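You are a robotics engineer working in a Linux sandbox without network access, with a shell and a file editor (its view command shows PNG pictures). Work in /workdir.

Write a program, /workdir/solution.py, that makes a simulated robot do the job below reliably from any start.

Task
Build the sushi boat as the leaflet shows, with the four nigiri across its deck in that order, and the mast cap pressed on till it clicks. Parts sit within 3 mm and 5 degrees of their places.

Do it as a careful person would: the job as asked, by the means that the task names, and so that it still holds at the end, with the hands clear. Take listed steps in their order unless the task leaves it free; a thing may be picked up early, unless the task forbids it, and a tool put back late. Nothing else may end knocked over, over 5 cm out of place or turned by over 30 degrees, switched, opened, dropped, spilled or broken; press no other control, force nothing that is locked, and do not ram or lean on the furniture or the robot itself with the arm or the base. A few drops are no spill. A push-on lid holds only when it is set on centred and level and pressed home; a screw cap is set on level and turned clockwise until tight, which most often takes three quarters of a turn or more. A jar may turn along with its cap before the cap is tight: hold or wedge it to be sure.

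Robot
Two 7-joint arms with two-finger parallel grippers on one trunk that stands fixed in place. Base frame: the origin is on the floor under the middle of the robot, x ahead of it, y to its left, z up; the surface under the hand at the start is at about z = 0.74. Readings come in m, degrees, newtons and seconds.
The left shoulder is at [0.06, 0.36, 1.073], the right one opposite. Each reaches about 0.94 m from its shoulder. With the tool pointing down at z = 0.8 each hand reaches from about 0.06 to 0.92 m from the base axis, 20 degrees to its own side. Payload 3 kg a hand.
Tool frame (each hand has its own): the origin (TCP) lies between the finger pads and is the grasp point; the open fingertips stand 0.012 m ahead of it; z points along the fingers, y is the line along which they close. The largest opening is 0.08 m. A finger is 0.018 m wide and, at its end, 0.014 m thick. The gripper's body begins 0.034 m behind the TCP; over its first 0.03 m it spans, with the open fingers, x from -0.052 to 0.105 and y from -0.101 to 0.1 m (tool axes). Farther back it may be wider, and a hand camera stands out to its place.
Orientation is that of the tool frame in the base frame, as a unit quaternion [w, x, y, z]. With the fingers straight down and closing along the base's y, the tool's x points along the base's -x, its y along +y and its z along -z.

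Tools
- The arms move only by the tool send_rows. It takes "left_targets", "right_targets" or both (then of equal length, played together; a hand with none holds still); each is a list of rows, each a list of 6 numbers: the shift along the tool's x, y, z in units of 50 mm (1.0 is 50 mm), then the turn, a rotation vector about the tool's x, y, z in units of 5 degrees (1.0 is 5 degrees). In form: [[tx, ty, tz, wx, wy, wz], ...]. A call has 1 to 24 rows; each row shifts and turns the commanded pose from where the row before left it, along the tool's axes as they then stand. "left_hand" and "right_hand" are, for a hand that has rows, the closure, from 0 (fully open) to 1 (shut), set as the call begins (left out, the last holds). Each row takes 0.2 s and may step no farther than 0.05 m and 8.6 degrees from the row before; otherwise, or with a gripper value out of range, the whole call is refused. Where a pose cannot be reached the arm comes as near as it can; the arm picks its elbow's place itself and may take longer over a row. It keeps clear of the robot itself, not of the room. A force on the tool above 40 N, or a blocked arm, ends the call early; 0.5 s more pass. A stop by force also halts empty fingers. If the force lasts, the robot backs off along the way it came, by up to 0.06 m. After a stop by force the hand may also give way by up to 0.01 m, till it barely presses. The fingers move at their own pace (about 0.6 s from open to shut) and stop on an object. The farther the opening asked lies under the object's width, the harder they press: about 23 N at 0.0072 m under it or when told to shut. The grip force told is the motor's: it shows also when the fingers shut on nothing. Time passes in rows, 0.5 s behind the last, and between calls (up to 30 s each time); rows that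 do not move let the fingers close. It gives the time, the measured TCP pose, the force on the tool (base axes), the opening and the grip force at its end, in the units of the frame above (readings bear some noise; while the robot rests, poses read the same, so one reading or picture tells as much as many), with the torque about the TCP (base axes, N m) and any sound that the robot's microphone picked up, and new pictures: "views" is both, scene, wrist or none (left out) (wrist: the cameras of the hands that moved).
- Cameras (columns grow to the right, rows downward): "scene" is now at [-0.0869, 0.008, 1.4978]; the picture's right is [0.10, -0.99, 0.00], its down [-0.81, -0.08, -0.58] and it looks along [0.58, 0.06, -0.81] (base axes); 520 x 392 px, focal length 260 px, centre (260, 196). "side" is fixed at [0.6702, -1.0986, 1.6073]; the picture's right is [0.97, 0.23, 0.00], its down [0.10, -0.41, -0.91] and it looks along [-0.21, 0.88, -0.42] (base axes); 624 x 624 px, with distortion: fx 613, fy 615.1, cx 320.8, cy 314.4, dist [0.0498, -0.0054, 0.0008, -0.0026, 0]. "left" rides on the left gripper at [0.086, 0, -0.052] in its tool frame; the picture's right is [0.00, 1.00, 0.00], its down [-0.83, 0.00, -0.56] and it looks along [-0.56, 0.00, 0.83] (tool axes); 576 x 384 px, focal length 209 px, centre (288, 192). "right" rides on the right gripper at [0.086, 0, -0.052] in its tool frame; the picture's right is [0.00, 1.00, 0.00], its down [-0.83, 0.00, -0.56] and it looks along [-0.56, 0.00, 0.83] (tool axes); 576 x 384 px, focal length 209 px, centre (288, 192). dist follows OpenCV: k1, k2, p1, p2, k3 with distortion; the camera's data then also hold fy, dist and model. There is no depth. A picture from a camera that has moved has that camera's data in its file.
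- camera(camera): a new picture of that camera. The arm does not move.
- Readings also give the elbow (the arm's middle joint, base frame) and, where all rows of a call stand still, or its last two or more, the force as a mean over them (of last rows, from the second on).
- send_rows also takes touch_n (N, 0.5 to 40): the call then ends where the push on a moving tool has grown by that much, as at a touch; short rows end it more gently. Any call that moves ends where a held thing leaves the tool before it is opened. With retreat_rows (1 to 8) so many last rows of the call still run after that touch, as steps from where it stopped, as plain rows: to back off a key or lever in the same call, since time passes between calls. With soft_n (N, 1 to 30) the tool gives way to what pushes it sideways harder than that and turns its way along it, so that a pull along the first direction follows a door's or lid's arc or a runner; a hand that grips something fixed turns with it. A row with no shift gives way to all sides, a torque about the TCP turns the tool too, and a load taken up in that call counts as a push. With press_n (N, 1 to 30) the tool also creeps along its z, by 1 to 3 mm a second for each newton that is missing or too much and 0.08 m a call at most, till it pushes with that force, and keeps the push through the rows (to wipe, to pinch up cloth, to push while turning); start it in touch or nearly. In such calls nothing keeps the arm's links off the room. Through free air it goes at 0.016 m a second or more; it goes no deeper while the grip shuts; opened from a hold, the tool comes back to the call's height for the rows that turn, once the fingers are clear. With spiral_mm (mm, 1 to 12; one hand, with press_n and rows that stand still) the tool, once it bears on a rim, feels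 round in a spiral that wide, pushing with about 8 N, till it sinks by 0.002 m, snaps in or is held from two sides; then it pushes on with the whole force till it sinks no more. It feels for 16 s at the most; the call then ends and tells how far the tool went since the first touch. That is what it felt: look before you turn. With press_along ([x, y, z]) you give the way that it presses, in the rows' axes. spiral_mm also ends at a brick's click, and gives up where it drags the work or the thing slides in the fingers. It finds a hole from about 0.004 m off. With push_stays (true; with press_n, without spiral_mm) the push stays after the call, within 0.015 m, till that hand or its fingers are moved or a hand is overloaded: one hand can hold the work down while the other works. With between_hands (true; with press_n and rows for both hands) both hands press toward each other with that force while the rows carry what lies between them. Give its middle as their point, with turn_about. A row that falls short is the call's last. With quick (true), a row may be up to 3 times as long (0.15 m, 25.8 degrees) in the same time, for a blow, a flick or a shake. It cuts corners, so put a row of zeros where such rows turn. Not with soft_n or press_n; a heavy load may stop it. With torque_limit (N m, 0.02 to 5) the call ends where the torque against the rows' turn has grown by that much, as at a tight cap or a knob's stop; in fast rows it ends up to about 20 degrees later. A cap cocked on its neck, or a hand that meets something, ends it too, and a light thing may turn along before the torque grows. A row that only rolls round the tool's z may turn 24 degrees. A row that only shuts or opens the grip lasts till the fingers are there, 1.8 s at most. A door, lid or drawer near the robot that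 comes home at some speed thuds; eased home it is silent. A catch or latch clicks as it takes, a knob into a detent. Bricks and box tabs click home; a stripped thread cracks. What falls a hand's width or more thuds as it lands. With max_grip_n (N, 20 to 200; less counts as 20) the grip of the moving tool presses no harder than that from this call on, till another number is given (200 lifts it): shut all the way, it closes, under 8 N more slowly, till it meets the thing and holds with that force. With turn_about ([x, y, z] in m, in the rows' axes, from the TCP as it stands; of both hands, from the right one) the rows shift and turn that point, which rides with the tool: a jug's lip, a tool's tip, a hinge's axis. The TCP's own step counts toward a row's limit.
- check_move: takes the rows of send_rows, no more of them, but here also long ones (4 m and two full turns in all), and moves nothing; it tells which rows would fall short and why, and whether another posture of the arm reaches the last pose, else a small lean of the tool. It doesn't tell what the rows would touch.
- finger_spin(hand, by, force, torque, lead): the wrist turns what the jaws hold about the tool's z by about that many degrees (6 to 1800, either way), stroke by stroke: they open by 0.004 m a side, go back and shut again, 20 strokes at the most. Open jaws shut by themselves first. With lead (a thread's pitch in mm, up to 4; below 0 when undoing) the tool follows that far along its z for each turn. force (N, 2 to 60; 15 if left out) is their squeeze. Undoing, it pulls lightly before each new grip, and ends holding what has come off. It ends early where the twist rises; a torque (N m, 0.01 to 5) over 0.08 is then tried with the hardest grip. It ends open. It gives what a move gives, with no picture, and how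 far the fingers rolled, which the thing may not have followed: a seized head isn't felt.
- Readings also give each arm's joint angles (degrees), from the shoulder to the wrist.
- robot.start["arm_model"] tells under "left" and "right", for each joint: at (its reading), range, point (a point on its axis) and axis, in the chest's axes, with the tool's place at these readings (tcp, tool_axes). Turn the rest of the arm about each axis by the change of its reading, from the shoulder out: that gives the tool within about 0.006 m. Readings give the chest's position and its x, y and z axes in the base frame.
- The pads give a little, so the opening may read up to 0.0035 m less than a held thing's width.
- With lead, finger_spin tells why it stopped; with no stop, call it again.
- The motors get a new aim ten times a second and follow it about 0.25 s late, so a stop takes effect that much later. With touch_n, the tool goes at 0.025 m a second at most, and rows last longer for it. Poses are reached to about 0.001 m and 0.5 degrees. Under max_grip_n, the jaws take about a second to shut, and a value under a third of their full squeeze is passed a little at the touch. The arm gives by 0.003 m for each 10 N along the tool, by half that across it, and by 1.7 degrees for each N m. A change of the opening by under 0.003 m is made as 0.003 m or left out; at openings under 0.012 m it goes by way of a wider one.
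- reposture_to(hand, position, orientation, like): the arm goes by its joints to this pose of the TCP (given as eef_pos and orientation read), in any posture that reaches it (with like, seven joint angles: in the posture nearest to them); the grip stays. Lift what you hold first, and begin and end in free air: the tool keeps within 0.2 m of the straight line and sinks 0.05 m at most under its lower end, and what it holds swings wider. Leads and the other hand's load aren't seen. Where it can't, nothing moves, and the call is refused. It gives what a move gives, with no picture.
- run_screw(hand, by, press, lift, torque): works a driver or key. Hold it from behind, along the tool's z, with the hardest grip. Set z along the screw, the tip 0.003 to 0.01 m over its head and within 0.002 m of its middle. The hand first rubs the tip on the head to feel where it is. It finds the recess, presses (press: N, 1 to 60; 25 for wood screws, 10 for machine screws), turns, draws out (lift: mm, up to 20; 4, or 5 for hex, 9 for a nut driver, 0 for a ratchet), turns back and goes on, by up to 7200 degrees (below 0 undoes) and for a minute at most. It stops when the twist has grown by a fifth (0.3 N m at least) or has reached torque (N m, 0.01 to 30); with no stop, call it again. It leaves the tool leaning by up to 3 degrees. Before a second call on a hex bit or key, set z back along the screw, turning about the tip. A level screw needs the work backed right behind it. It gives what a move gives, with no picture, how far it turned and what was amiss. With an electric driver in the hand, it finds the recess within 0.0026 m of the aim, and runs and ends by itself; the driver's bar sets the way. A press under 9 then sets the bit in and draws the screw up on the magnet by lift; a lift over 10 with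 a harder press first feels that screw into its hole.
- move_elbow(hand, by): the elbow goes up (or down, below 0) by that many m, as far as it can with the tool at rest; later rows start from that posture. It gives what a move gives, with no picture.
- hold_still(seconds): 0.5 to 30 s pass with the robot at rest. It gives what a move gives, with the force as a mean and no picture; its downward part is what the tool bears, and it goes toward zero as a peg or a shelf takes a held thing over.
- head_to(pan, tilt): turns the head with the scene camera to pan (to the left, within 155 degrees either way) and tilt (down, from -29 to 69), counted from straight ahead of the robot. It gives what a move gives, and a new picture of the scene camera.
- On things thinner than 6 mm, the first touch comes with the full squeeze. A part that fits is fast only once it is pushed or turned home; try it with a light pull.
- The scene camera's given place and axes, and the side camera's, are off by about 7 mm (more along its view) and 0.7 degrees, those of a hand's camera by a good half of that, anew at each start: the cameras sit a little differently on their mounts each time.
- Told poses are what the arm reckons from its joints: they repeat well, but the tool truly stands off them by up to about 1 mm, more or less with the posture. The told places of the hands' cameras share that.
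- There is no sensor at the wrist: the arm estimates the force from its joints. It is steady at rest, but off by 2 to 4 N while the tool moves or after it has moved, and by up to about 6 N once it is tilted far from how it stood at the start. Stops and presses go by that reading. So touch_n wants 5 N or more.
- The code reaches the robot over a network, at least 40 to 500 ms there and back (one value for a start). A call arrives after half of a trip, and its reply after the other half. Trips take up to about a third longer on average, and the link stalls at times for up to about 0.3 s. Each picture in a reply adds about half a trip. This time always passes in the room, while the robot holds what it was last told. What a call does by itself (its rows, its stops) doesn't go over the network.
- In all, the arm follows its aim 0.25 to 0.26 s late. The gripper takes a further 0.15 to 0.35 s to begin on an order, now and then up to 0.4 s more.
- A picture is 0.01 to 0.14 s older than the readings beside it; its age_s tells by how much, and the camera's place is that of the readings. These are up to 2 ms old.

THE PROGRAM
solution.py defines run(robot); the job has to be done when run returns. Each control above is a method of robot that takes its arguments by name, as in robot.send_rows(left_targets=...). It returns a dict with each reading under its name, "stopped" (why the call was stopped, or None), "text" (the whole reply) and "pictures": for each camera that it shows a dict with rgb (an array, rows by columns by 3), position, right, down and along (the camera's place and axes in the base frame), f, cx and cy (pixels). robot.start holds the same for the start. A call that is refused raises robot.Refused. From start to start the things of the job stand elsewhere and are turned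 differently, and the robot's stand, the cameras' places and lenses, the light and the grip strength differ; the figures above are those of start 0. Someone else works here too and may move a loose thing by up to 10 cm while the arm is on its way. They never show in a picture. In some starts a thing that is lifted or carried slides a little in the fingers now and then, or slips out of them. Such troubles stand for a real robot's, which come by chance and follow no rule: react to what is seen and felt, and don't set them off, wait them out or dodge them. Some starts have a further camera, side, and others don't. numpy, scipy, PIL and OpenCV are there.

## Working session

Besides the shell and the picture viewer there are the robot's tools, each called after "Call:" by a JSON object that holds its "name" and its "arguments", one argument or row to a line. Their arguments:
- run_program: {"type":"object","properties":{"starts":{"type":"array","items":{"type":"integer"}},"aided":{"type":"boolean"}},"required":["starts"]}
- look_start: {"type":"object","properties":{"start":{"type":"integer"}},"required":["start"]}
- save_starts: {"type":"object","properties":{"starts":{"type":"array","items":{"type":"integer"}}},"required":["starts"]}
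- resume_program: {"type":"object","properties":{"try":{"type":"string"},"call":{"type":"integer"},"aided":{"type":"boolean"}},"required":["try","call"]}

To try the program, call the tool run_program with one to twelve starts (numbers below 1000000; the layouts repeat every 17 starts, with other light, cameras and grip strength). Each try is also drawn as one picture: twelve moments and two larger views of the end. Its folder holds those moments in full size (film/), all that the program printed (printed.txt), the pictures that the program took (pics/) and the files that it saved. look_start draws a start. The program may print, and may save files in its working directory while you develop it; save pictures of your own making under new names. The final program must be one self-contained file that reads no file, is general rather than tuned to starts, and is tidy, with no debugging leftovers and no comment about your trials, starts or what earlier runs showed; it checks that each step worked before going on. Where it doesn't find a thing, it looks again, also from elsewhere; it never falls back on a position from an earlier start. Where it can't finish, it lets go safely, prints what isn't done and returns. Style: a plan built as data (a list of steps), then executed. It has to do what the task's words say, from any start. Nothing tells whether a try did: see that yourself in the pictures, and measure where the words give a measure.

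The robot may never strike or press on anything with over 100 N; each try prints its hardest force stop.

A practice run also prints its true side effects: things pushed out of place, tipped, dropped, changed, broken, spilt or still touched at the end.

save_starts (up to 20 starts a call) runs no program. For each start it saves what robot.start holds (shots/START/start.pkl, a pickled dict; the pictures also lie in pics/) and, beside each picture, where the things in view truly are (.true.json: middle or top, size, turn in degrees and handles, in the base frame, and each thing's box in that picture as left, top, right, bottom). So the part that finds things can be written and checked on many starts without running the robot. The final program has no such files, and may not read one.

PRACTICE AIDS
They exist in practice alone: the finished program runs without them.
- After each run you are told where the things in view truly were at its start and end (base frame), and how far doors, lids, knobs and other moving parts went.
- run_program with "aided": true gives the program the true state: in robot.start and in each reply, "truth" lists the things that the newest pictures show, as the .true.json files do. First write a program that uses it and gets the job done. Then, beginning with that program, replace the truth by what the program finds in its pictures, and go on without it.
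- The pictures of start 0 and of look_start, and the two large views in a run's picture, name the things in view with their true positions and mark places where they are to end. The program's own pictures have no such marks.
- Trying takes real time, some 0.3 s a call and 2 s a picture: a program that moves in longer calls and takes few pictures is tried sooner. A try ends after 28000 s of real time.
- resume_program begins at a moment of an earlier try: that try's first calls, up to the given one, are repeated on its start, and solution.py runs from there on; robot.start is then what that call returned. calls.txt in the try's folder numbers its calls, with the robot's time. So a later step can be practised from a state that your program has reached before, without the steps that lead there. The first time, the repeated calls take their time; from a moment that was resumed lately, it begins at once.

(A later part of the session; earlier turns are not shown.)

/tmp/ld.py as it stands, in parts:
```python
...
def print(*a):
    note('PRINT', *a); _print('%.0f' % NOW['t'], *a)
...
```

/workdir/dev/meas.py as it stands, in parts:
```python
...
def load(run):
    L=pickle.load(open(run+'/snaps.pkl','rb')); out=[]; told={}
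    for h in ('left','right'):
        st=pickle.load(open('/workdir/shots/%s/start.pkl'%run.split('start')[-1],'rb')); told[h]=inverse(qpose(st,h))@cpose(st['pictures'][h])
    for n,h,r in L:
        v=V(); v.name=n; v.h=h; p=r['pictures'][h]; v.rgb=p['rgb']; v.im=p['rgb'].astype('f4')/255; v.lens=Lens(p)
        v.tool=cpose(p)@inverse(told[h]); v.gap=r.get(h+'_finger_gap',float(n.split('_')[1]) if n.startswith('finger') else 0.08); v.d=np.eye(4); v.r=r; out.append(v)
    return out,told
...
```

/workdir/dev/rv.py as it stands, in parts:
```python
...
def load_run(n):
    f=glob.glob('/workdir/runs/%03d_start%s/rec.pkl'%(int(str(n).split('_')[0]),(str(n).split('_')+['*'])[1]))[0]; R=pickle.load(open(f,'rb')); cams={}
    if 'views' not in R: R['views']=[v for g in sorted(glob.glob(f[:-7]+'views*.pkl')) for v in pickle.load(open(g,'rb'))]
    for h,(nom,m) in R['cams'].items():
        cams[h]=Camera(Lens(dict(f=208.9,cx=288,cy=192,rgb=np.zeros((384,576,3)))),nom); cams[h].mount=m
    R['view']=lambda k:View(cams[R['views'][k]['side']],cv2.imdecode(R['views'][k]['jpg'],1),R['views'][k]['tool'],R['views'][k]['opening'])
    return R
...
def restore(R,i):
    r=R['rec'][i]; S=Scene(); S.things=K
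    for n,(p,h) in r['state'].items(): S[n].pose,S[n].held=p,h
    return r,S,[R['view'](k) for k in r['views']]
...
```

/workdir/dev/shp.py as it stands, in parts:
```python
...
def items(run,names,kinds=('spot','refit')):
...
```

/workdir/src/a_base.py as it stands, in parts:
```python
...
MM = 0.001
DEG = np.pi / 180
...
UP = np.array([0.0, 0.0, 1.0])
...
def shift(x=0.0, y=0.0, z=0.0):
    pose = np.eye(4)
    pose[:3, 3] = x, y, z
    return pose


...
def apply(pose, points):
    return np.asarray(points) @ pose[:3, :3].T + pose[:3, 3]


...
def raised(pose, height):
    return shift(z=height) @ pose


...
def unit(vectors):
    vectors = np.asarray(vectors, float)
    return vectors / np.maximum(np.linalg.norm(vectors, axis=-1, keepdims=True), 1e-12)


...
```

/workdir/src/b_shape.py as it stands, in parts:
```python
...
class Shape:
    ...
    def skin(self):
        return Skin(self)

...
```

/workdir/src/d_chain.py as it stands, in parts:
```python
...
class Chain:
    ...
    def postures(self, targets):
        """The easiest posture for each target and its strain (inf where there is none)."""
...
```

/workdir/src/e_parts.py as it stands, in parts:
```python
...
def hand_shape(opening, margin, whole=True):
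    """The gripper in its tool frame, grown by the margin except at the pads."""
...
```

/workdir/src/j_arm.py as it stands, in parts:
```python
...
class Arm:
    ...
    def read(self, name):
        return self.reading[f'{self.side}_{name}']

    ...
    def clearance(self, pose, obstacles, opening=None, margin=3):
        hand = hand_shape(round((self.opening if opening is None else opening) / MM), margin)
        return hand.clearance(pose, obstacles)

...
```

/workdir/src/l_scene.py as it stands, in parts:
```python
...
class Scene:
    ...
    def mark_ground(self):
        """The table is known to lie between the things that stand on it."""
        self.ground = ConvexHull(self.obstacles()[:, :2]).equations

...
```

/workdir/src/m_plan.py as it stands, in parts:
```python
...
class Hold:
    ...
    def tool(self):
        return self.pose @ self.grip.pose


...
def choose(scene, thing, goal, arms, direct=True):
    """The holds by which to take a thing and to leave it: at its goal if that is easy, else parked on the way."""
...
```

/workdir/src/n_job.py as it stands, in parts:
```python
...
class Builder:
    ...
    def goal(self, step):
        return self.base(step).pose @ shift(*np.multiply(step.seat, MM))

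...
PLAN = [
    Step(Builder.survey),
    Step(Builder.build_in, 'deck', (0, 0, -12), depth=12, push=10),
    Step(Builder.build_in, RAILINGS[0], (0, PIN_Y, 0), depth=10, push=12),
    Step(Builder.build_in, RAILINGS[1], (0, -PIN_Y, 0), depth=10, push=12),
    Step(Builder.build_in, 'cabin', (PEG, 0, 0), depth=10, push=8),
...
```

```bash
cd /workdir; export OMP_NUM_THREADS=1 OPENBLAS_NUM_THREADS=1; cat dev/why.py; grep -n "def hand_shape" -B2 -A28 src/e_parts.py; cat src/d_chain.py
```

```text
def why(self, goal, obstacles):
    (posture,), (strain,) = self.chain.postures([goal])
    out=[self.side,'from',np.round(self.aim[:3,3],3),np.round(self.joints/DEG).astype(int).tolist(),'to',np.round(goal[:3,3],3),np.round(posture/DEG).astype(int).tolist(),'%.1f'%strain,'links'*(not self.links_clear(posture, obstacles)),'goal'*(not self.passes([goal],obstacles,0))]
    if not np.isfinite(strain): return ' '.join(map(str,out))
    ups, downs = self.ladder(self.aim, self.joints, obstacles), self.ladder(goal, posture, obstacles)
    out+=['up %.2f-%.2f'%(r[0][0][2,3],r[-1][0][2,3])+'!'*(not self.passes(r[-1][:1],obstacles,.015)) for r in (ups,downs)]
    start,end=ups[-1][1],downs[-1][1]; hub = np.r_[start[0] + end[0], 2 * RELAXED, start[6] + end[6]] / 2
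    for a0,b0 in ((start,end),(start,hub),(hub,end)):
        postures=self.legs(a0,b0)
        path = np.vstack([np.linspace(a, b, 2 + int(np.abs(b - a).max() / (2.5 * DEG))) for a, b in zip([a0] + postures, postures)])
        out.append('P'*(not self.passes(self.chain.forward(path)[0], obstacles, 0.015))+'L'*(not self.links_clear(path, obstacles)) or 'ok')
    return ' '.join(map(str,out))
95-
96-@lru_cache(maxsize=None)
97:def hand_shape(opening, margin, whole=True):
98-    """The gripper in its tool frame, grown by the margin except at the pads."""
99-    solids = [Solid(ring(19 + margin, 101 + margin, margin - 34) + ring(25 + margin, 103 + margin, -104)
100-                    + ring(32 + margin, 25, -90))]
101-    if whole:
102-        camera = [(94 + margin, margin - 50), (106 + margin, -68), (88, -84), (30, -102), (30, margin - 87)]
103-        solids += [Solid([(x, side * (12 + margin), z) for x, z in camera for side in (-1, 1)]),
104-                   Solid(block(11 + margin, 16 + margin, -80, margin - 44, x=-41)),
105-                   Solid(block(44 + margin, 67 + margin, -140, -104, y=23)),
106-                   Solid(block(44 + margin, 44 + margin, -190, -104))]
107-    sections = [[(9, 0, 13.2, 12.3 + margin / 2 * whole), (9, 0, 14.7, -7)], [(10, 6, 14.7, -7), (11, 6, 22.6, -19), (11, 3, 26, -34)]]
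108-    for side, section in itertools.product((-1, 1), sections):
109-        solids.append(Solid([(i * (half + margin / 2), side * (opening / 2 + y), z)
110-                             for half, inner, outer, z in section for i in (-1, 1)
111-                             for y in (inner, outer + margin / 2)]))
112-    return Shape(solids, spacing=6)


# ---------------------------------------------------------------- kinematics

class Chain:
    """Forward and inverse kinematics of one arm, for many postures at once."""

    def __init__(self, model, chest):
        self.zero = np.array(model['at']) * DEG
        self.low, self.high = np.array(model['range']).T * DEG
        self.points = apply(chest, model['point'])
        self.axes = unit(np.array(model['axis']) @ chest[:3, :3].T)
        self.tool = chest @ from_axes(model['tcp'], model['tool_axes'])
        self.cross = np.array([np.cross(np.eye(3), axis) for axis in self.axes])
        self.shunned = []  # postures that the robot has refused

    def forward(self, joints):
        """Tool poses, and the points and axes of the joints."""
        angles = np.atleast_2d(joints) - self.zero
        count = len(angles)
        frame = np.tile(np.eye(4), (count, 1, 1))
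        step = frame.copy()
        points, axes = np.empty((count, 7, 3)), np.empty((count, 7, 3))
        sines, versines = np.sin(angles), 1 - np.cos(angles)
        for j, (point, axis, cross) in enumerate(zip(self.points, self.axes, self.cross)):
            points[:, j] = frame[:, :3, :3] @ point + frame[:, :3, 3]
            axes[:, j] = frame[:, :3, :3] @ axis
            step[:, :3, :3] = (np.eye(3) + sines[:, j, None, None] * cross
                               + versines[:, j, None, None] * (cross @ cross))
            step[:, :3, 3] = point - step[:, :3, :3] @ point
            frame = frame @ step
        return frame @ self.tool, points, axes

    def solve(self, targets, seeds, relax=0.3, rounds=40):
        """Postures near the seeds that reach the targets, and whether they do."""
        joints = np.array(seeds, float)
        for i in range(rounds + 1):
            tools, points, axes = self.forward(joints)
            twist = Rotation.from_matrix(targets[:, :3, :3] @ tools[:, :3, :3].transpose(0, 2, 1))
            error = np.c_[targets[:, :3, 3] - tools[:, :3, 3], 0.3 * twist.as_rotvec()]
            if i == rounds:
                break
            levers = np.cross(axes, tools[:, None, :3, 3] - points)
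            jacobian = np.concatenate([levers, 0.3 * axes], axis=2).transpose(0, 2, 1)
            wish = -relax * self.strain_slope(joints) * (i < rounds - 10)
            error = error - (jacobian @ wish[..., None])[..., 0]
            square = jacobian @ jacobian.transpose(0, 2, 1) + 2e-4 * np.eye(6)
            step = wish + (jacobian.transpose(0, 2, 1) @ np.linalg.solve(square, error[..., None]))[..., 0]
            step /= np.maximum(1, np.abs(step).max(axis=1, keepdims=True) / 0.35)
            joints = np.clip(joints + step, self.low + 4 * DEG, self.high - 4 * DEG)
        return joints, np.linalg.norm(error, axis=1) < 0.5 * MM

    def excess(self, joints):
        """How far each joint is inside the last part of its range (signed)."""
        margin = np.array([30, 20, 30, 25, 30, 25, 30]) * DEG
        low = self.low + margin + np.array([0, 0, 0, 20, 0, 20, 0]) * DEG
        return joints - np.clip(joints, low, self.high - margin)

    def strain_slope(self, joints):
        slope = self.excess(joints)
        slope[:, 2] += 0.4 * joints[:, 2]
        return slope

    def strain(self, joints):
        """A cost that is low with the elbow up and all joints well inside their ranges."""
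        shun = sum(np.exp(-((joints - posture) ** 2).sum(axis=1)) for posture in self.shunned)
        return 6 * (self.excess(joints) ** 2).sum(axis=1) + 0.4 * joints[:, 2] ** 2 + 0.1 * joints[:, 4] ** 2 + shun

    def postures(self, targets):
        """The easiest posture for each target and its strain (inf where there is none)."""
        targets = np.array(targets)
        reach = targets[:, :3, 3] - self.points[0]
        bearing = np.arctan2(reach[:, 1], reach[:, 0]) * self.axes[0, 2]
        postures, strains = np.zeros((len(targets), 7)), np.full(len(targets), np.inf)
        for twist in (0, -1, 1):
            index = np.flatnonzero(strains > 4)
            if len(index):
                seeds = np.tile(np.array([-40 * twist, 20, 40 * twist, 115, 70 * twist, 50, 0]) * DEG, (3, len(index), 1))
                seeds[..., 0] += bearing[index]
                seeds[..., 6] = np.array([[-150], [-45], [60]]) * DEG
                joints, reached = self.solve(np.tile(targets[index], (3, 1, 1)), seeds.reshape(-1, 7))
                for k, posture, strain in zip(np.tile(index, 3)[reached], joints[reached], self.strain(joints[reached])):
                    if strain < strains[k]:
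                        postures[k], strains[k] = posture, strain
        return postures, strains
```

```bash
cd /workdir; export OMP_NUM_THREADS=1 OPENBLAS_NUM_THREADS=1; cat > dev/q32.py <<'E'
exec(open('/workdir/dev/rv.py').read().split('if __name__')[0])
R=load_run('045_124'); r,S,V=restore(R,73)
D=pickle.load(open('/workdir/data/s5.pkl','rb'))
class Rb: start=dict(R['start'],pictures=D['start']['pictures'])
b=Builder(Rb); b.scene=S; S.mark_ground(); S.built=[S[n] for n in ('deck','railing','other railing','cabin','roof')]
step=PLAN[6]; t=S['tuna']
_,take,leave=choose(S,t,b.goal(step),b.arms); print(take.cost,take.opening,take.tool.round(3))
arm=take.arm; tool=take.tool
aside, above = tool[:3, 1], raised(tool, 0.05); back=unit(np.cross(aside, UP)); level = max(0, -tool[:3, 2] @ back) ** 2
for side in (1,-1):
    for off in ((50 + 35 * level) * back + 35 * side * aside + (20 - 45 * level) * UP, 90 * level * back + 45 * side * aside + 30 * UP):
        p=shift(*off*MM)@above; q,s=arm.chain.postures([p])
        print(side,p[:3,3],[(n,round(arm.clearance(p,apply(x.pose,x.shape.skin.points),o,0)/MM,1)) for n,x in S.things.items() for o in (0.066,0.08) if arm.clearance(p,apply(x.pose,x.shape.skin.points),o,0)<0.029],(q/DEG).round(),s)
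print({n:x.middle for n,x in S.things.items()})
E
python dev/q32.py; grep -n "left_joint\|stopped" runs/045_start124/printed.txt | head -3
```

```text
3.0866854648101216 0.066 [[ 0.03  1.   -0.01  0.58]
 [ 0.98 -0.03 -0.17  0.25]
 [-0.17 -0.   -0.98  0.76]
 [ 0.    0.    0.    1.  ]]
1 [0.61 0.2  0.83] [('hull', np.float64(16.3)), ('hull', np.float64(17.9)), ('cabin', np.float64(-2.8)), ('cabin', np.float64(4.2)), ('roof', np.float64(-5.6)), ('roof', np.float64(-1.5))] [[ 11.  26.   4. 123.  17.  30. -92.]] [0.01]
1 [0.62 0.25 0.84] [] [[  6.  25.   3. 122.  16.  32. -96.]] [0.01]
-1 [0.54 0.2  0.83] [('hull', np.float64(16.3)), ('hull', np.float64(15.9)), ('cabin', np.float64(-5.5)), ('cabin', np.float64(-6.5)), ('roof', np.float64(-5.4)), ('roof', np.float64(-5.7))] [[ 14.  19.   4. 137.  22.  24. -94.]] [0.02]
-1 [0.53 0.25 0.84] [] [[   9.   15.    3.  140.   22.   25. -100.]] [0.02]
{'hull': array([ 0.62, -0.01,  0.78]), 'leaflet': array([ 0.88, -0.03,  0.87]), 'slate': array([0.43, 0.23, 0.75]), 'stand': array([ 0.61, -0.35,  0.76]), 'deck': array([0.62, 0.03, 0.79]), 'railing': array([0.68, 0.04, 0.8 ]), 'other railing': array([0.56, 0.02, 0.8 ]), 'cabin': array([0.6 , 0.18, 0.82]), 'roof': array([0.6 , 0.18, 0.85]), 'tuna': array([0.58, 0.25, 0.75]), 'omelette': array([0.46, 0.27, 0.77]), 'prawn': array([0.36, 0.23, 0.75]), 'mackerel': array([0.67, 0.4 , 0.75]), 'mast': array([ 0.57, -0.39,  0.83]), 'sail': array([ 0.66, -0.35,  0.81]), 'cap': array([ 0.51, -0.4 ,  0.75])}
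1:432 Setback: stopped (left hand): the held thing left the tool; the commanded pose is now the measured one
2:541 Setback: stopped in row 3 (left hand): the force on the tool passed its limit at 47 N (the readings are from after the stop); the commanded pose is now the measured one
3:589 Setback: stopped (left hand): the held thing left the tool; the commanded pose is now the measured one
```

```bash
cd /workdir; awk '$1>560 && $1<760' runs/045_start131/log.txt | cut -c1-170 | grep -v "#[0-9]* hull" | head -60; echo; awk '$1>165 && $1<250' runs/045_start119/log.txt | cut -c1-170 | grep -v "#[0-9]* hull"; awk '$1>510 && $1<600' runs/045_start119/log.txt | cut -c1-170 | grep -v "#[0-9]* hull"
```

```text
 560.8  #71 tuna  held 0.50 err[1.2 -0.2 1.2] yaw-0.1 tilt0/0
 563.4  #73 tuna  held 0.43 err[1.4 0.2 0.7] yaw-0.1 tilt0/0
 568.8  #75 tuna  held 0.49 err[1.0 -0.0 1.1] yaw-0.1 tilt0/0
 572.1   lowered True pecks 1 at [-0.0 0.2 0.2 -0.1 0.0 0.1]
 572.1 RELEASE tuna F [-0.5 0.5 2.8]
 583.6  #78 tuna  0.67>0.76  [-0.3 -1.0 -0.0 -0.0 -0.0 0.1] err[0.7 -0.7 0.1] yaw0.1 tilt0/0
 583.6   shows True v101 0.76 col0.204
 583.6 IN PLACE tuna
 583.6 APPROACH omelette left cost4.4 w60 open72 lean18 [-1.7 0.0 21.0] call 325
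 608.2   stop: stopped in row 3 (left hand): the arm was blocked (arm near  heard None F [1.7 -0.9 -0.2]
 608.2 PRINT Setback: stopped in row 3 (left hand): the arm was blocked (arm near the robot's body); the commanded pose is now the measured one
 608.2 RECOVER
 610.4 APPROACH omelette left cost6.4 w60 open72 lean18 [-1.7 0.0 21.0] call 334
 616.4 REFUSED reposture_to it found no way there; nothing moved
 616.4 REFUSED reposture_to it found no way there; nothing moved
 617.9 REFUSED reposture_to it found no way there; nothing moved
 619.4 REFUSED reposture_to it found no way there; nothing moved
 619.4 REFUSED reposture_to it found no way there; nothing moved
 619.4 REFUSED reposture_to it found no way there; nothing moved
 622.9 REFUSED reposture_to it found no way there; nothing moved
 622.9 REFUSED reposture_to it found no way there; nothing moved
 624.1 REFUSED reposture_to it found no way there; nothing moved
 626.0 PRINT Setback: found no free way
 626.0 RECOVER
 626.8 APPROACH omelette right cost4.3 w27 open45 lean11 [0.0 0.0 21.0] call 353
 652.3 REFUSED reposture_to it found no way there; nothing moved
 654.2 REFUSED reposture_to it found no way there; nothing moved
 655.5 REFUSED reposture_to it found no way there; nothing moved
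 657.0 REFUSED reposture_to it found no way there; nothing moved
 658.3 REFUSED reposture_to it found no way there; nothing moved
 659.4 REFUSED reposture_to it found no way there; nothing moved
 660.9 REFUSED reposture_to it found no way there; nothing moved
 660.9 REFUSED reposture_to it found no way there; nothing moved
 660.9 REFUSED reposture_to it found no way there; nothing moved
 662.7 PRINT Setback: found no free way
 662.7 RECOVER
 664.9 APPROACH omelette right cost4.4 w27 open45 lean11 [0.0 0.0 21.0] call 374
 693.3  #79 spot omelette 3 views ratio0.95 sup0.77 moved1 err[0.7 -0.8 0.7] yaw0.4 tilt20/20
 693.3   shows True v106 0.70 col0.182
 693.3 GRASP omelette
 702.6   shows True v107 0.70 col0.170
 718.4   squeezed 26.9/3.0
 722.1  #80 omelette  held 0.93 err[0.8 -0.6 0.7] yaw0.3 tilt20/20
 722.1   gap26.9 force3.0 in hand [0.2 -0.5 -0.0 0.0 0.0 -0.0]
 722.1 PARK omelette
 728.2  #81 omelette  held 0.83 err[0.6 -1.2 0.3] yaw0.0 tilt0/0
 734.6   stop: stopped in row 5 (right hand): the held thing left the tool; heard None F [-2.4 1.0 1.5]
 734.6 PRINT Setback: stopped in row 5 (right hand): the held thing left the tool; the commanded pose is now the measured one
 734.6 RECOVER
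 736.3  #82 omelette  held 0.97 err[0.6 -0.3 0.3] yaw-0.1 tilt0/0
 738.5 PARK omelette
 740.9  #83 omelette  held 0.89 err[0.2 -0.6 -0.2] yaw-0.1 tilt0/0
 747.4   lowered True pecks 1 at [0.7 -0.0 0.3 -0.1 -0.1 0.0]
 747.4 RELEASE omelette F [-1.0 0.0 -0.2]
 751.2 APPROACH omelette left cost0.1 w60 open78 lean0 [-0.0 0.0 17.3] call 418

 168.7  #24 deck  0.61>0.72  [0.4 -0.5 0.1 -0.3 1.4 0.1] err[-0.4 0.2 -0.1] yaw0.1 tilt1/0
 168.7   shows True v28 0.72 col0.269
 168.7 IN PLACE deck
 168.7 APPROACH railing right cost1.0 w12 open30 lean15 [0.0 0.0 22.0] call 86
 191.9 PRINT Setback: found no free way
 191.9 RECOVER
 194.5 APPROACH railing left cost3.8 w12 open30 lean0 [0.0 0.0 22.0] call 95
 213.7  #25 spot railing 3 views ratio0.96 sup0.82 moved2 err[1.5 0.2 -0.0] yaw0.3 tilt0/0
 213.7   shows True v33 0.71 col0.060
 213.7 GRASP railing
 220.4 PRINT Setback: the arm fell short
 220.4 RECOVER
 222.6 APPROACH railing left cost4.0 w12 open30 lean15 [0.0 0.0 22.0] call 110
 227.9 REFUSED reposture_to it found no way there; nothing moved
 230.8 REFUSED reposture_to it found no way there; nothing moved
 232.7 REFUSED reposture_to it found no way there; nothing moved
 243.0  #26 spot railing 3 views ratio1.14 sup0.88 moved1 err[0.9 0.0 0.6] yaw0.3 tilt0/0
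 243.0   shows True v36 1.00 col0.137
 243.0 GRASP railing
 514.5  #65 roof  held 0.66 err[-0.0 1.1 -0.6] yaw-0.1 tilt0/0
 521.5   touch [0.4 -0.2 8.3] F [0.3 1.7 -0.4] [-2.0 1.0 1.7]
 522.3  #67 roof  held 0.72 err[0.4 0.8 -0.6] yaw0.1 tilt0/0
 522.3   lowered True pecks 1 at [0.6 -0.4 -0.4 -0.2 -0.3 0.1]
 522.3 RELEASE roof F [-1.9 0.8 1.2]
 533.4  #69 roof  0.45>0.61  [-0.5 -0.1 -0.7 -1.1 0.3 -0.2] err[0.3 0.9 0.3] yaw-0.1 tilt1/0
 533.4   shows True v93 0.61 col0.211
 533.4 IN PLACE roof
 533.4 APPROACH tuna left cost3.0 w27 open39 lean20 [0.0 0.0 21.0] call 306
 538.9 PRINT Setback: found no free way
 538.9 RECOVER
 541.2 APPROACH tuna left cost3.1 w27 open39 lean20 [0.0 0.0 21.0] call 308
 556.6  #70 spot tuna 3 views ratio0.49 sup0.82 moved1 err[-0.2 0.1 0.6] yaw0.0 tilt0/0
 556.6   shows True v96 0.81 col0.042
 556.6 GRASP tuna
 565.8   shows True v97 0.76 col0.012
 582.4   squeezed 26.6/2.3
 586.2  #71 tuna  held 0.78 err[-0.6 0.7 0.2] yaw0.0 tilt0/0
 586.2   gap26.6 force1.7 in hand [1.1 -0.2 0.4 0.0 -0.0 -0.0]
 586.2 PARK tuna
 588.4 REFUSED reposture_to it found no way there; nothing moved
 588.4 REFUSED reposture_to it found no way there; nothing moved
 598.0  #72 tuna  held 0.72 err[0.8 0.5 0.7] yaw0.2 tilt0/0
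```

```bash
cd /workdir; export OMP_NUM_THREADS=1 OPENBLAS_NUM_THREADS=1; cat > dev/q33.py <<'E'
exec(open('/workdir/dev/rv.py').read().split('if __name__')[0])
# distance of the hand from the arm's own column over all recorded pictures, and for the blocked look
D=pickle.load(open('/workdir/data/s5.pkl','rb')); pts=hand_shape(80,0).skin.points
def col(tool,side):
    p=apply(tool,pts); c=np.array([0.06,0.36*(1 if side=='left' else -1)]); d=np.linalg.norm(p[:,:2]-c,axis=1); k=d.argmin(); return round(d[k],3),round(p[k,2],2)
for run in ('045_131','045_119','045_132','045_125'):
    R=load_run(run); print(run,sorted((col(v['tool'],v['side']),k) for k,v in enumerate(R['views']))[:5])
R=load_run('045_131'); r,S,V=restore(R,78)
class Rb: start=dict(R['start'],pictures=D['start']['pictures'])
b=Builder(Rb); b.scene=S; S.mark_ground(); S.built=[S[n] for n in ('deck','railing','other railing','cabin','roof','tuna')]
step=PLAN[7]; t=S['omelette']
_,take,leave=choose(S,t,b.goal(step),b.arms); print(take.cost,take.opening,take.tool.round(3),col(take.tool,'left'))
arm=take.arm; tool=take.tool
aside, above = tool[:3, 1], raised(tool, 0.05); back=unit(np.cross(aside, UP)); level = max(0, -tool[:3, 2] @ back) ** 2
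for side in (1,-1):
    for off in ((50 + 35 * level) * back + 35 * side * aside + (20 - 45 * level) * UP, 90 * level * back + 45 * side * aside + 30 * UP):
        p=shift(*off*MM)@above; q,s=arm.chain.postures([p]); print(side,p[:3,3],col(p,'left'),(q/DEG).round(),s)
q,s=arm.chain.postures([above]); print(above[:3,3],col(above,'left'),(q/DEG).round(),s); print([(v['t'],v['side'],v['tool'][:3,3]) for v in R['views'][101:105]]); print(arm.chain.low/DEG,arm.chain.high/DEG)
E
python dev/q33.py; sed -n '325,336p' runs/045_start131/calls.txt
```

```text
045_131 [((np.float64(0.131), np.float64(0.92)), 102), ((np.float64(0.131), np.float64(0.92)), 103), ((np.float64(0.195), np.float64(0.86)), 129), ((np.float64(0.195), np.float64(0.89)), 128), ((np.float64(0.195), np.float64(0.89)), 130)]
045_119 [((np.float64(0.079), np.float64(0.93)), 95), ((np.float64(0.114), np.float64(0.8)), 98), ((np.float64(0.114), np.float64(0.83)), 99), ((np.float64(0.115), np.float64(0.82)), 97), ((np.float64(0.118), np.float64(0.85)), 96)]
045_132 [((np.float64(0.21), np.float64(0.86)), 44), ((np.float64(0.237), np.float64(0.89)), 49), ((np.float64(0.238), np.float64(0.86)), 48), ((np.float64(0.238), np.float64(0.88)), 47), ((np.float64(0.239), np.float64(0.91)), 46)]
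045_125 [((np.float64(0.244), np.float64(0.84)), 160), ((np.float64(0.244), np.float64(0.87)), 159), ((np.float64(0.244), np.float64(0.87)), 161), ((np.float64(0.244), np.float64(0.89)), 158), ((np.float64(0.257), np.float64(0.92)), 250)]
4.387297618638921 0.072 [[ 0.66  0.74  0.09  0.3 ]
 [ 0.73 -0.62 -0.29  0.36]
 [-0.16  0.26 -0.95  0.77]
 [ 0.    0.    0.    1.  ]] (np.float64(0.156), np.float64(0.85))
1 [0.29 0.3  0.85] (np.float64(0.131), np.float64(0.92)) [[  98.  -13. -108.  159. -158.  -16.   17.]] [4.88]
1 [0.33 0.33 0.86] (np.float64(0.176), np.float64(0.94)) [[0. 0. 0. 0. 0. 0. 0.]] [inf]
-1 [0.24 0.34 0.83] (np.float64(0.098), np.float64(0.88)) [[  82.  -14. -111.  167. -160.  -13.   -0.]] [5.21]
-1 [0.26 0.39 0.84] (np.float64(0.144), np.float64(0.85)) [[0. 0. 0. 0. 0. 0. 0.]] [inf]
[0.3  0.36 0.82] (np.float64(0.156), np.float64(0.9)) [[0. 0. 0. 0. 0. 0. 0.]] [inf]
[(583.6, 'right', array([0.51, 0.14, 0.86])), (605.8, 'left', array([0.29, 0.3 , 0.85])), (616.4, 'left', array([0.29, 0.3 , 0.85])), (687.9, 'right', array([0.36, 0.36, 0.84]))]
[-164.  -99. -164.    6. -164.  -33. -209.] [164.  99. 164. 174. 164. 179. 119.]
325 597.9 s reposture_to
326 599.1 s send_rows
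327 603.7 s reposture_to
328 605.0 s send_rows
329 605.8 s send_rows
330 608.2 s send_rows
331 610.4 s send_rows
332 614.1 s send_rows
333 615.6 s send_rows
334 616.4 s send_rows
335 617.9 s reposture_to
336 619.4 s send_rows
```

```bash
cd /workdir; awk '$1>640 && $1<900' runs/045_start125/log.txt | cut -c1-170 | grep -v "#[0-9]* hull" | head -50; echo;  awk '$1>1280 && $1<1500' runs/045_start125/log.txt | cut -c1-170 | grep -v "#[0-9]* hull"
```

```text
 659.3  #72 spot tuna 3 views ratio0.98 sup0.70 moved1 err[0.9 -0.5 -0.1] yaw0.2 tilt0/0
 659.3   shows True v98 0.88 col0.218
 659.3 GRASP tuna
 669.5   shows True v99 0.88 col0.212
 698.0   squeezed 58.0/3.3
 702.9  #73 tuna  held 0.16 err[0.6 -0.4 -0.4] yaw-0.7 tilt0/0 SLID 0.83 [-2.6 -0.2 1.0 0.0 1.5 0.1] err[3.0 -0.6 -1.4] yaw-0.7 tilt1/0
 702.9   gap58.0 force3.0 in hand [-2.2 -0.2 0.8 0.0 1.5 0.1]
 702.9 INSERT tuna call 335
 718.1  #74 tuna  held 0.90 err[0.6 2.3 -1.0] yaw0.2 tilt0/1
 725.0  #76 tuna  held 0.93 err[1.0 2.7 -0.9] yaw-0.6 tilt0/1
 731.7  #78 tuna  held 0.95 err[1.1 2.2 -0.6] yaw-0.7 tilt0/1
 735.8   lowered True pecks 1 at [-0.1 0.1 -0.0 -0.2 0.3 -0.0]
 735.8 RELEASE tuna F [-0.9 0.0 0.2]
 750.0  #81 tuna  0.34>0.78  [-0.9 -2.2 0.0 -0.0 -0.0 0.2] err[-0.0 0.3 0.4] yaw0.5 tilt0/0
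 750.0   shows True v109 0.78 col0.197
 750.0 NOT IN PLACE tuna
 777.1  #83 tuna  0.39>0.66  [-1.2 -2.7 0.3 0.0 0.0 0.3] err[-0.2 -0.5 1.1] yaw0.6 tilt0/0
 777.1   shows True v113 0.66 col0.202
 777.1 NOT IN PLACE tuna
 806.4  #85 tuna  0.47>0.63  [-1.0 -2.7 0.2 0.0 0.0 0.3] err[-0.0 -0.5 0.7] yaw0.6 tilt0/0
 806.4   shows True v117 0.63 col0.200
 806.4 NOT IN PLACE tuna
 806.4 APPROACH tuna right cost1.0 w60 open72 lean0 [-0.0 0.0 17.3] call 385
 824.7  #86 spot tuna 3 views ratio1.15 sup0.83 moved2 err[-0.1 0.3 0.5] yaw0.0 tilt3/0
 824.7   shows True v120 0.99 col0.205
 836.3  #88 tuna  0.26>0.70  [-1.1 -2.4 0.2 -0.0 0.0 0.2] err[-0.2 0.2 0.5] yaw0.5 tilt0/0
 836.3   shows True v123 0.70 col0.200
 836.3 NOT IN PLACE tuna
 836.3 GRASP tuna
 844.4   shows True v124 1.00 col0.205
 870.8   squeezed 58.0/3.3
 875.5  #89 tuna  held 0.68 err[0.5 -0.7 0.2] yaw-0.2 tilt3/0
 875.5   gap58.0 force3.5 in hand [-0.5 -0.1 0.3 0.0 -0.0 -0.0]
 875.5 INSERT tuna call 420
 885.3  #90 tuna  held 0.71 err[0.7 0.2 0.9] yaw-0.7 tilt0/3
 892.2  #92 tuna  held 0.70 err[0.5 0.3 0.9] yaw-0.4 tilt0/3
 899.1  #94 tuna  held 0.70 err[1.1 -0.3 0.8] yaw-0.4 tilt0/3

1298.2   squeezed 59.5/1.4
1303.2  #122 mackerel  held 0.97 err[0.0 0.3 -0.1] yaw0.3 tilt0/0
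1303.2   gap59.5 force1.6 in hand [-0.2 0.0 0.7 -0.0 -0.0 0.0]
1303.2 INSERT mackerel call 628
1310.5   stop: None heard thud F [0.5 1.6 -1.9]
1323.3  #123 mackerel ASKEW gap59.1 held 0.30 err[-55.8 -409.8 76.7] yaw33.4 tilt0/0
1323.3 PRINT Setback: the mackerel has slipped
1323.3 RECOVER
1328.0  #124 mackerel ASKEW gap59.1 held 0.32 err[-55.8 -409.8 76.7] yaw33.4 tilt0/0
1328.0 SHED mackerel gap59.1
1336.0 SEARCH mackerel
1355.0  #125 spot mackerel 3 views NOT FOUND
1386.2  #126 spot mackerel 4 views NOT FOUND
1483.6  #127 spot mackerel 16 views ratio1.08 sup0.76 moved416 err[0.7 -0.8 0.3] yaw0.0 tilt0/0
1483.6 PRINT moved: mackerel 416 at 1483.6
1483.6 APPROACH mackerel left cost0.0 w60 open78 lean0 [-0.0 0.0 17.3] call 707
```

```bash
cd /workdir; awk '$1>555 && $1<935' runs/045_start132/log.txt | cut -c1-170 | egrep -v "#[0-9]* hull|shows" | head -60; echo;  awk '$1>1300 && $1<1510' runs/045_start132/log.txt | cut -c1-170 | egrep -v "#[0-9]* hull|shows"; awk '$1>860 && $1<925' runs/045_start129/log.txt | cut -c1-170 | egrep -v "#[0-9]* hull|shows"
```

```text
 570.8 SEARCH tuna
 575.5 TRUTH tuna nigiri moved [25.0 0.0 0.0]
 596.2  #70 spot tuna 4 views ratio0.88 sup0.77 moved4 err[0.7 -0.1 0.4] yaw23.8 tilt90/90
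 596.2 APPROACH tuna left cost0.1 w60 open78 lean0 [-8.0 0.0 16.3] call 296
 623.8  #71 spot tuna 3 views ratio0.69 sup0.85 moved1 err[0.1 0.1 0.6] yaw21.5 tilt90/90
 623.8 GRASP tuna
 660.6   squeezed 59.2/1.4
 665.0  #72 tuna  held 0.82 err[-0.2 0.3 0.4] yaw35.3 tilt91/90
 665.0   gap59.2 force1.3 in hand [0.7 0.1 0.0 -0.0 -0.0 -0.0]
 665.0 PARK tuna
 671.5  #73 tuna  held 0.80 err[-0.3 0.6 0.6] yaw41.9 tilt90/89
 678.5   lowered True pecks 1 at [-0.4 -0.1 -0.1 -0.3 -0.1 -0.1]
 678.5 RELEASE tuna F [1.4 -1.0 1.2]
 683.0 APPROACH tuna left cost1.6 w60 open78 lean25 [7.3 0.0 19.7] call 337
 698.8  #74 spot tuna 3 views ratio1.01 sup0.78 moved0 err[-0.2 0.0 0.4] yaw-32.8 tilt90/90
 698.8 GRASP tuna
 723.7   squeezed 59.8/1.8
 728.1  #75 tuna  held 0.43 err[-0.6 0.5 0.4] yaw-50.9 tilt90/90 SLID 0.95 [-0.0 -0.1 -0.8 0.4 2.0 0.1] err[-0.9 -0.1 0.8] yaw-43.1 tilt88/90
 728.1   gap59.8 force2.3 in hand [0.2 -0.0 -0.6 0.4 2.0 0.1]
 728.1 PARK tuna
 741.0  #76 tuna ASKEW gap59.2 held 0.05 err[13.1 13.5 26.8] yaw0.2 tilt12/90
 741.0 PRINT Setback: the tuna has slipped
 741.0 RECOVER
 745.0  #77 tuna ASKEW gap59.2 held 0.04 err[13.1 13.4 26.8] yaw0.2 tilt12/90
 745.0 SHED tuna gap59.2
 752.4 SEARCH tuna
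 781.1  #78 spot tuna 4 views ratio0.81 sup0.82 moved8 err[0.5 -0.1 0.3] yaw-87.2 tilt90/90
 781.1 APPROACH tuna left cost1.6 w60 open78 lean25 [7.3 0.0 19.7] call 391
 804.7  #79 spot tuna 3 views ratio0.92 sup0.75 moved1 err[-0.0 0.1 0.5] yaw-51.5 tilt90/90
 804.7 GRASP tuna
 838.6   squeezed 58.1/3.4
 843.0  #80 tuna  held 0.29 err[0.2 -0.4 -0.3] yaw-76.3 tilt90/90 SLID 0.91 [-0.2 -0.1 -0.7 -0.1 1.2 0.1] err[0.1 -0.7 0.3] yaw-17.0 tilt89/90
 843.0   gap58.1 force2.8 in hand [-0.9 -0.1 -0.9 -0.1 1.2 0.1]
 843.0 PARK tuna
 852.9  #81 tuna  held 0.74 err[-0.3 0.4 0.2] yaw0.3 tilt12/13
 857.5   lowered True pecks 1 at [0.5 -0.0 0.4 -0.2 0.1 -0.1]
 857.5 RELEASE tuna F [-0.1 1.0 2.0]
 861.6 APPROACH tuna left cost0.0 w60 open78 lean0 [-0.0 0.0 17.3] call 431
 880.3  #82 spot tuna 3 views ratio0.72 sup0.68 moved2 err[-0.4 -0.6 0.1] yaw0.3 tilt0/0
 880.3 GRASP tuna
 906.6   squeezed 59.8/1.8
 911.0  #83 tuna  held 0.72 err[0.0 0.2 1.1] yaw0.5 tilt0/0
 911.0   gap59.8 force2.1 in hand [-0.2 -0.1 0.3 -0.0 0.0 0.0]
 911.0 INSERT tuna call 457
 925.6  #84 tuna  held 0.33 err[0.0 0.5 0.8] yaw0.3 tilt0/1 SLID 0.92 [-0.3 -0.0 1.1 -0.4 0.5 -0.0] err[0.0 0.2 -0.3] yaw0.3 tilt1/1
 932.5  #86 tuna  held 0.86 err[0.4 -0.3 -0.0] yaw0.5 tilt0/1

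1301.7  #111 spot prawn 3 views ratio0.77 sup0.68 moved1 err[0.1 0.3 -0.4] yaw-0.3 tilt0/0
1301.7 GRASP prawn
1330.5   squeezed 59.8/2.5
1335.0  #112 prawn  held 0.90 err[-0.4 0.2 -0.7] yaw-0.1 tilt0/0
1335.0   gap59.8 force2.0 in hand [-0.2 -0.1 -0.3 -0.0 0.0 0.0]
1335.0 INSERT prawn call 684
1351.2  #113 prawn ASKEW gap59.2 held 0.26 err[-67.2 -318.3 76.5] yaw-48.5 tilt0/0
1351.2 PRINT Setback: the prawn has slipped
1351.2 RECOVER
1355.1  #114 prawn ASKEW gap59.2 held 0.26 err[-67.2 -318.3 76.5] yaw-48.5 tilt0/0
1355.1 SHED prawn gap59.2
1362.3 SEARCH prawn
1379.9  #115 spot prawn 3 views NOT FOUND
1417.2  #116 spot prawn 4 views NOT FOUND
1503.8  #117 spot prawn 16 views ratio0.89 sup0.73 moved329 err[0.1 -0.4 0.9] yaw0.3 tilt0/0
1503.8 PRINT moved: prawn 329 at 1503.8
1503.8 APPROACH prawn left cost0.0 w60 open78 lean0 [-0.0 0.0 17.3] call 763
 863.5  #104 prawn  0.86>0.89  [0.2 -0.1 -0.1 0.0 -0.0 0.3] err[-0.2 -0.5 -0.5] yaw0.3 tilt0/0
 863.5 IN PLACE prawn
 863.5 APPROACH mackerel left cost5.2 w60 open66 lean30 [2.5 0.0 20.6] call 508
 882.6  #105 spot mackerel 3 views ratio0.93 sup0.84 moved2 err[-0.4 -0.4 -0.4] yaw0.6 tilt0/0
 882.6 GRASP mackerel
 894.3   touch [0.0 -0.0 3.0] F [0.4 1.0 2.4] [-0.1 0.6 2.3]
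 894.3 PRINT Setback: a finger met something at the mackerel
 894.3 RECOVER
 896.5 APPROACH mackerel left cost4.8 w27 open45 lean40 [0.0 13.9 25.6] call 524
 910.9  #106 spot mackerel 3 views ratio0.86 sup0.62 moved1 err[-1.2 -0.5 0.2] yaw0.7 tilt0/0
 910.9 GRASP mackerel
```

```bash
cd /workdir; awk '$1>190 && $1<310' runs/045_start127/log.txt | cut -c1-170 | egrep -v "#[0-9]* hull|shows" | head -40; python dev/rv.py 045_127 26 45 v33 v34
```

```text
 203.8  #26 railing  held 0.34 err[1.1 -0.6 0.0] yaw0.2 tilt1/1 SLID 0.95 [-1.0 -0.6 5.4 0.6 -0.9 0.2] err[-0.1 0.1 -5.4] yaw0.0 tilt1/1
 203.8   gap11.2 force28.9 in hand [-0.8 -0.4 5.4 0.6 -0.9 0.1]
 203.8 INSERT railing call 105
 218.2  #27 railing  held 0.58 err[0.4 1.0 -4.5] yaw-0.2 tilt0/1
 223.5  #29 railing  held 0.59 err[1.0 0.7 -4.3] yaw-0.3 tilt1/0
 228.6  #31 railing  held 0.56 err[1.2 1.0 -4.5] yaw-0.3 tilt0/1
 233.7   touch [-0.2 -0.4 6.9] F [1.1 1.9 -0.4] [1.7 1.1 1.3]
 234.5  #33 railing  held 0.70 err[0.9 0.3 -5.4] yaw-0.2 tilt1/0
 236.1   lowered False pecks 1 at [-0.4 0.0 19.5 -0.2 -0.2 0.0]
 243.3  #34 railing  held 0.61 err[0.9 0.8 -5.4] yaw-0.3 tilt0/0
 247.2  #36 railing  held 0.57 err[0.8 1.1 -4.7] yaw-0.3 tilt0/1
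 252.3  #38 railing  held 0.57 err[0.9 0.6 -4.6] yaw0.4 tilt0/1
 260.3   touch [0.5 -0.5 6.7] F [1.1 1.1 -1.0] [0.6 2.1 -0.5]
 261.0  #40 railing  held 0.69 err[0.5 0.2 -5.4] yaw-0.3 tilt0/0
 262.6   lowered False pecks 1 at [-0.6 -0.5 19.7 -0.3 0.1 0.1]
 269.8  #41 railing  held 0.59 err[0.3 0.9 -5.0] yaw-0.3 tilt0/0
 275.3  #43 railing  held 0.57 err[0.1 0.5 -5.0] yaw-0.3 tilt0/1
 280.6  #45 railing  held 0.56 err[1.0 0.5 -4.8] yaw0.5 tilt0/1 SLID 0.96 [-0.6 0.7 -3.5 -0.7 -0.6 -0.1] err[0.3 1.3 -1.3] yaw0.6 tilt1/1
 288.1   touch [0.2 -0.2 10.2] F [1.3 2.8 -0.7] [2.2 1.3 0.9]
 288.8  #47 railing  held 0.94 err[0.2 1.7 -1.9] yaw-0.2 tilt0/0
 288.8   lowered True pecks 1 at [-0.2 -0.1 -1.0 0.3 -0.0 -0.0]
 288.8 RELEASE railing F [2.1 1.3 0.8]
 299.7  #49 railing  0.86>0.81  [0.2 0.3 -0.2 -0.1 0.1 0.1] err[0.1 0.6 0.1] yaw-0.2 tilt0/0
 299.7 IN PLACE railing
 299.7 APPROACH other railing right cost0.0 w12 open30 lean0 [0.0 0.0 22.0] call 171
```

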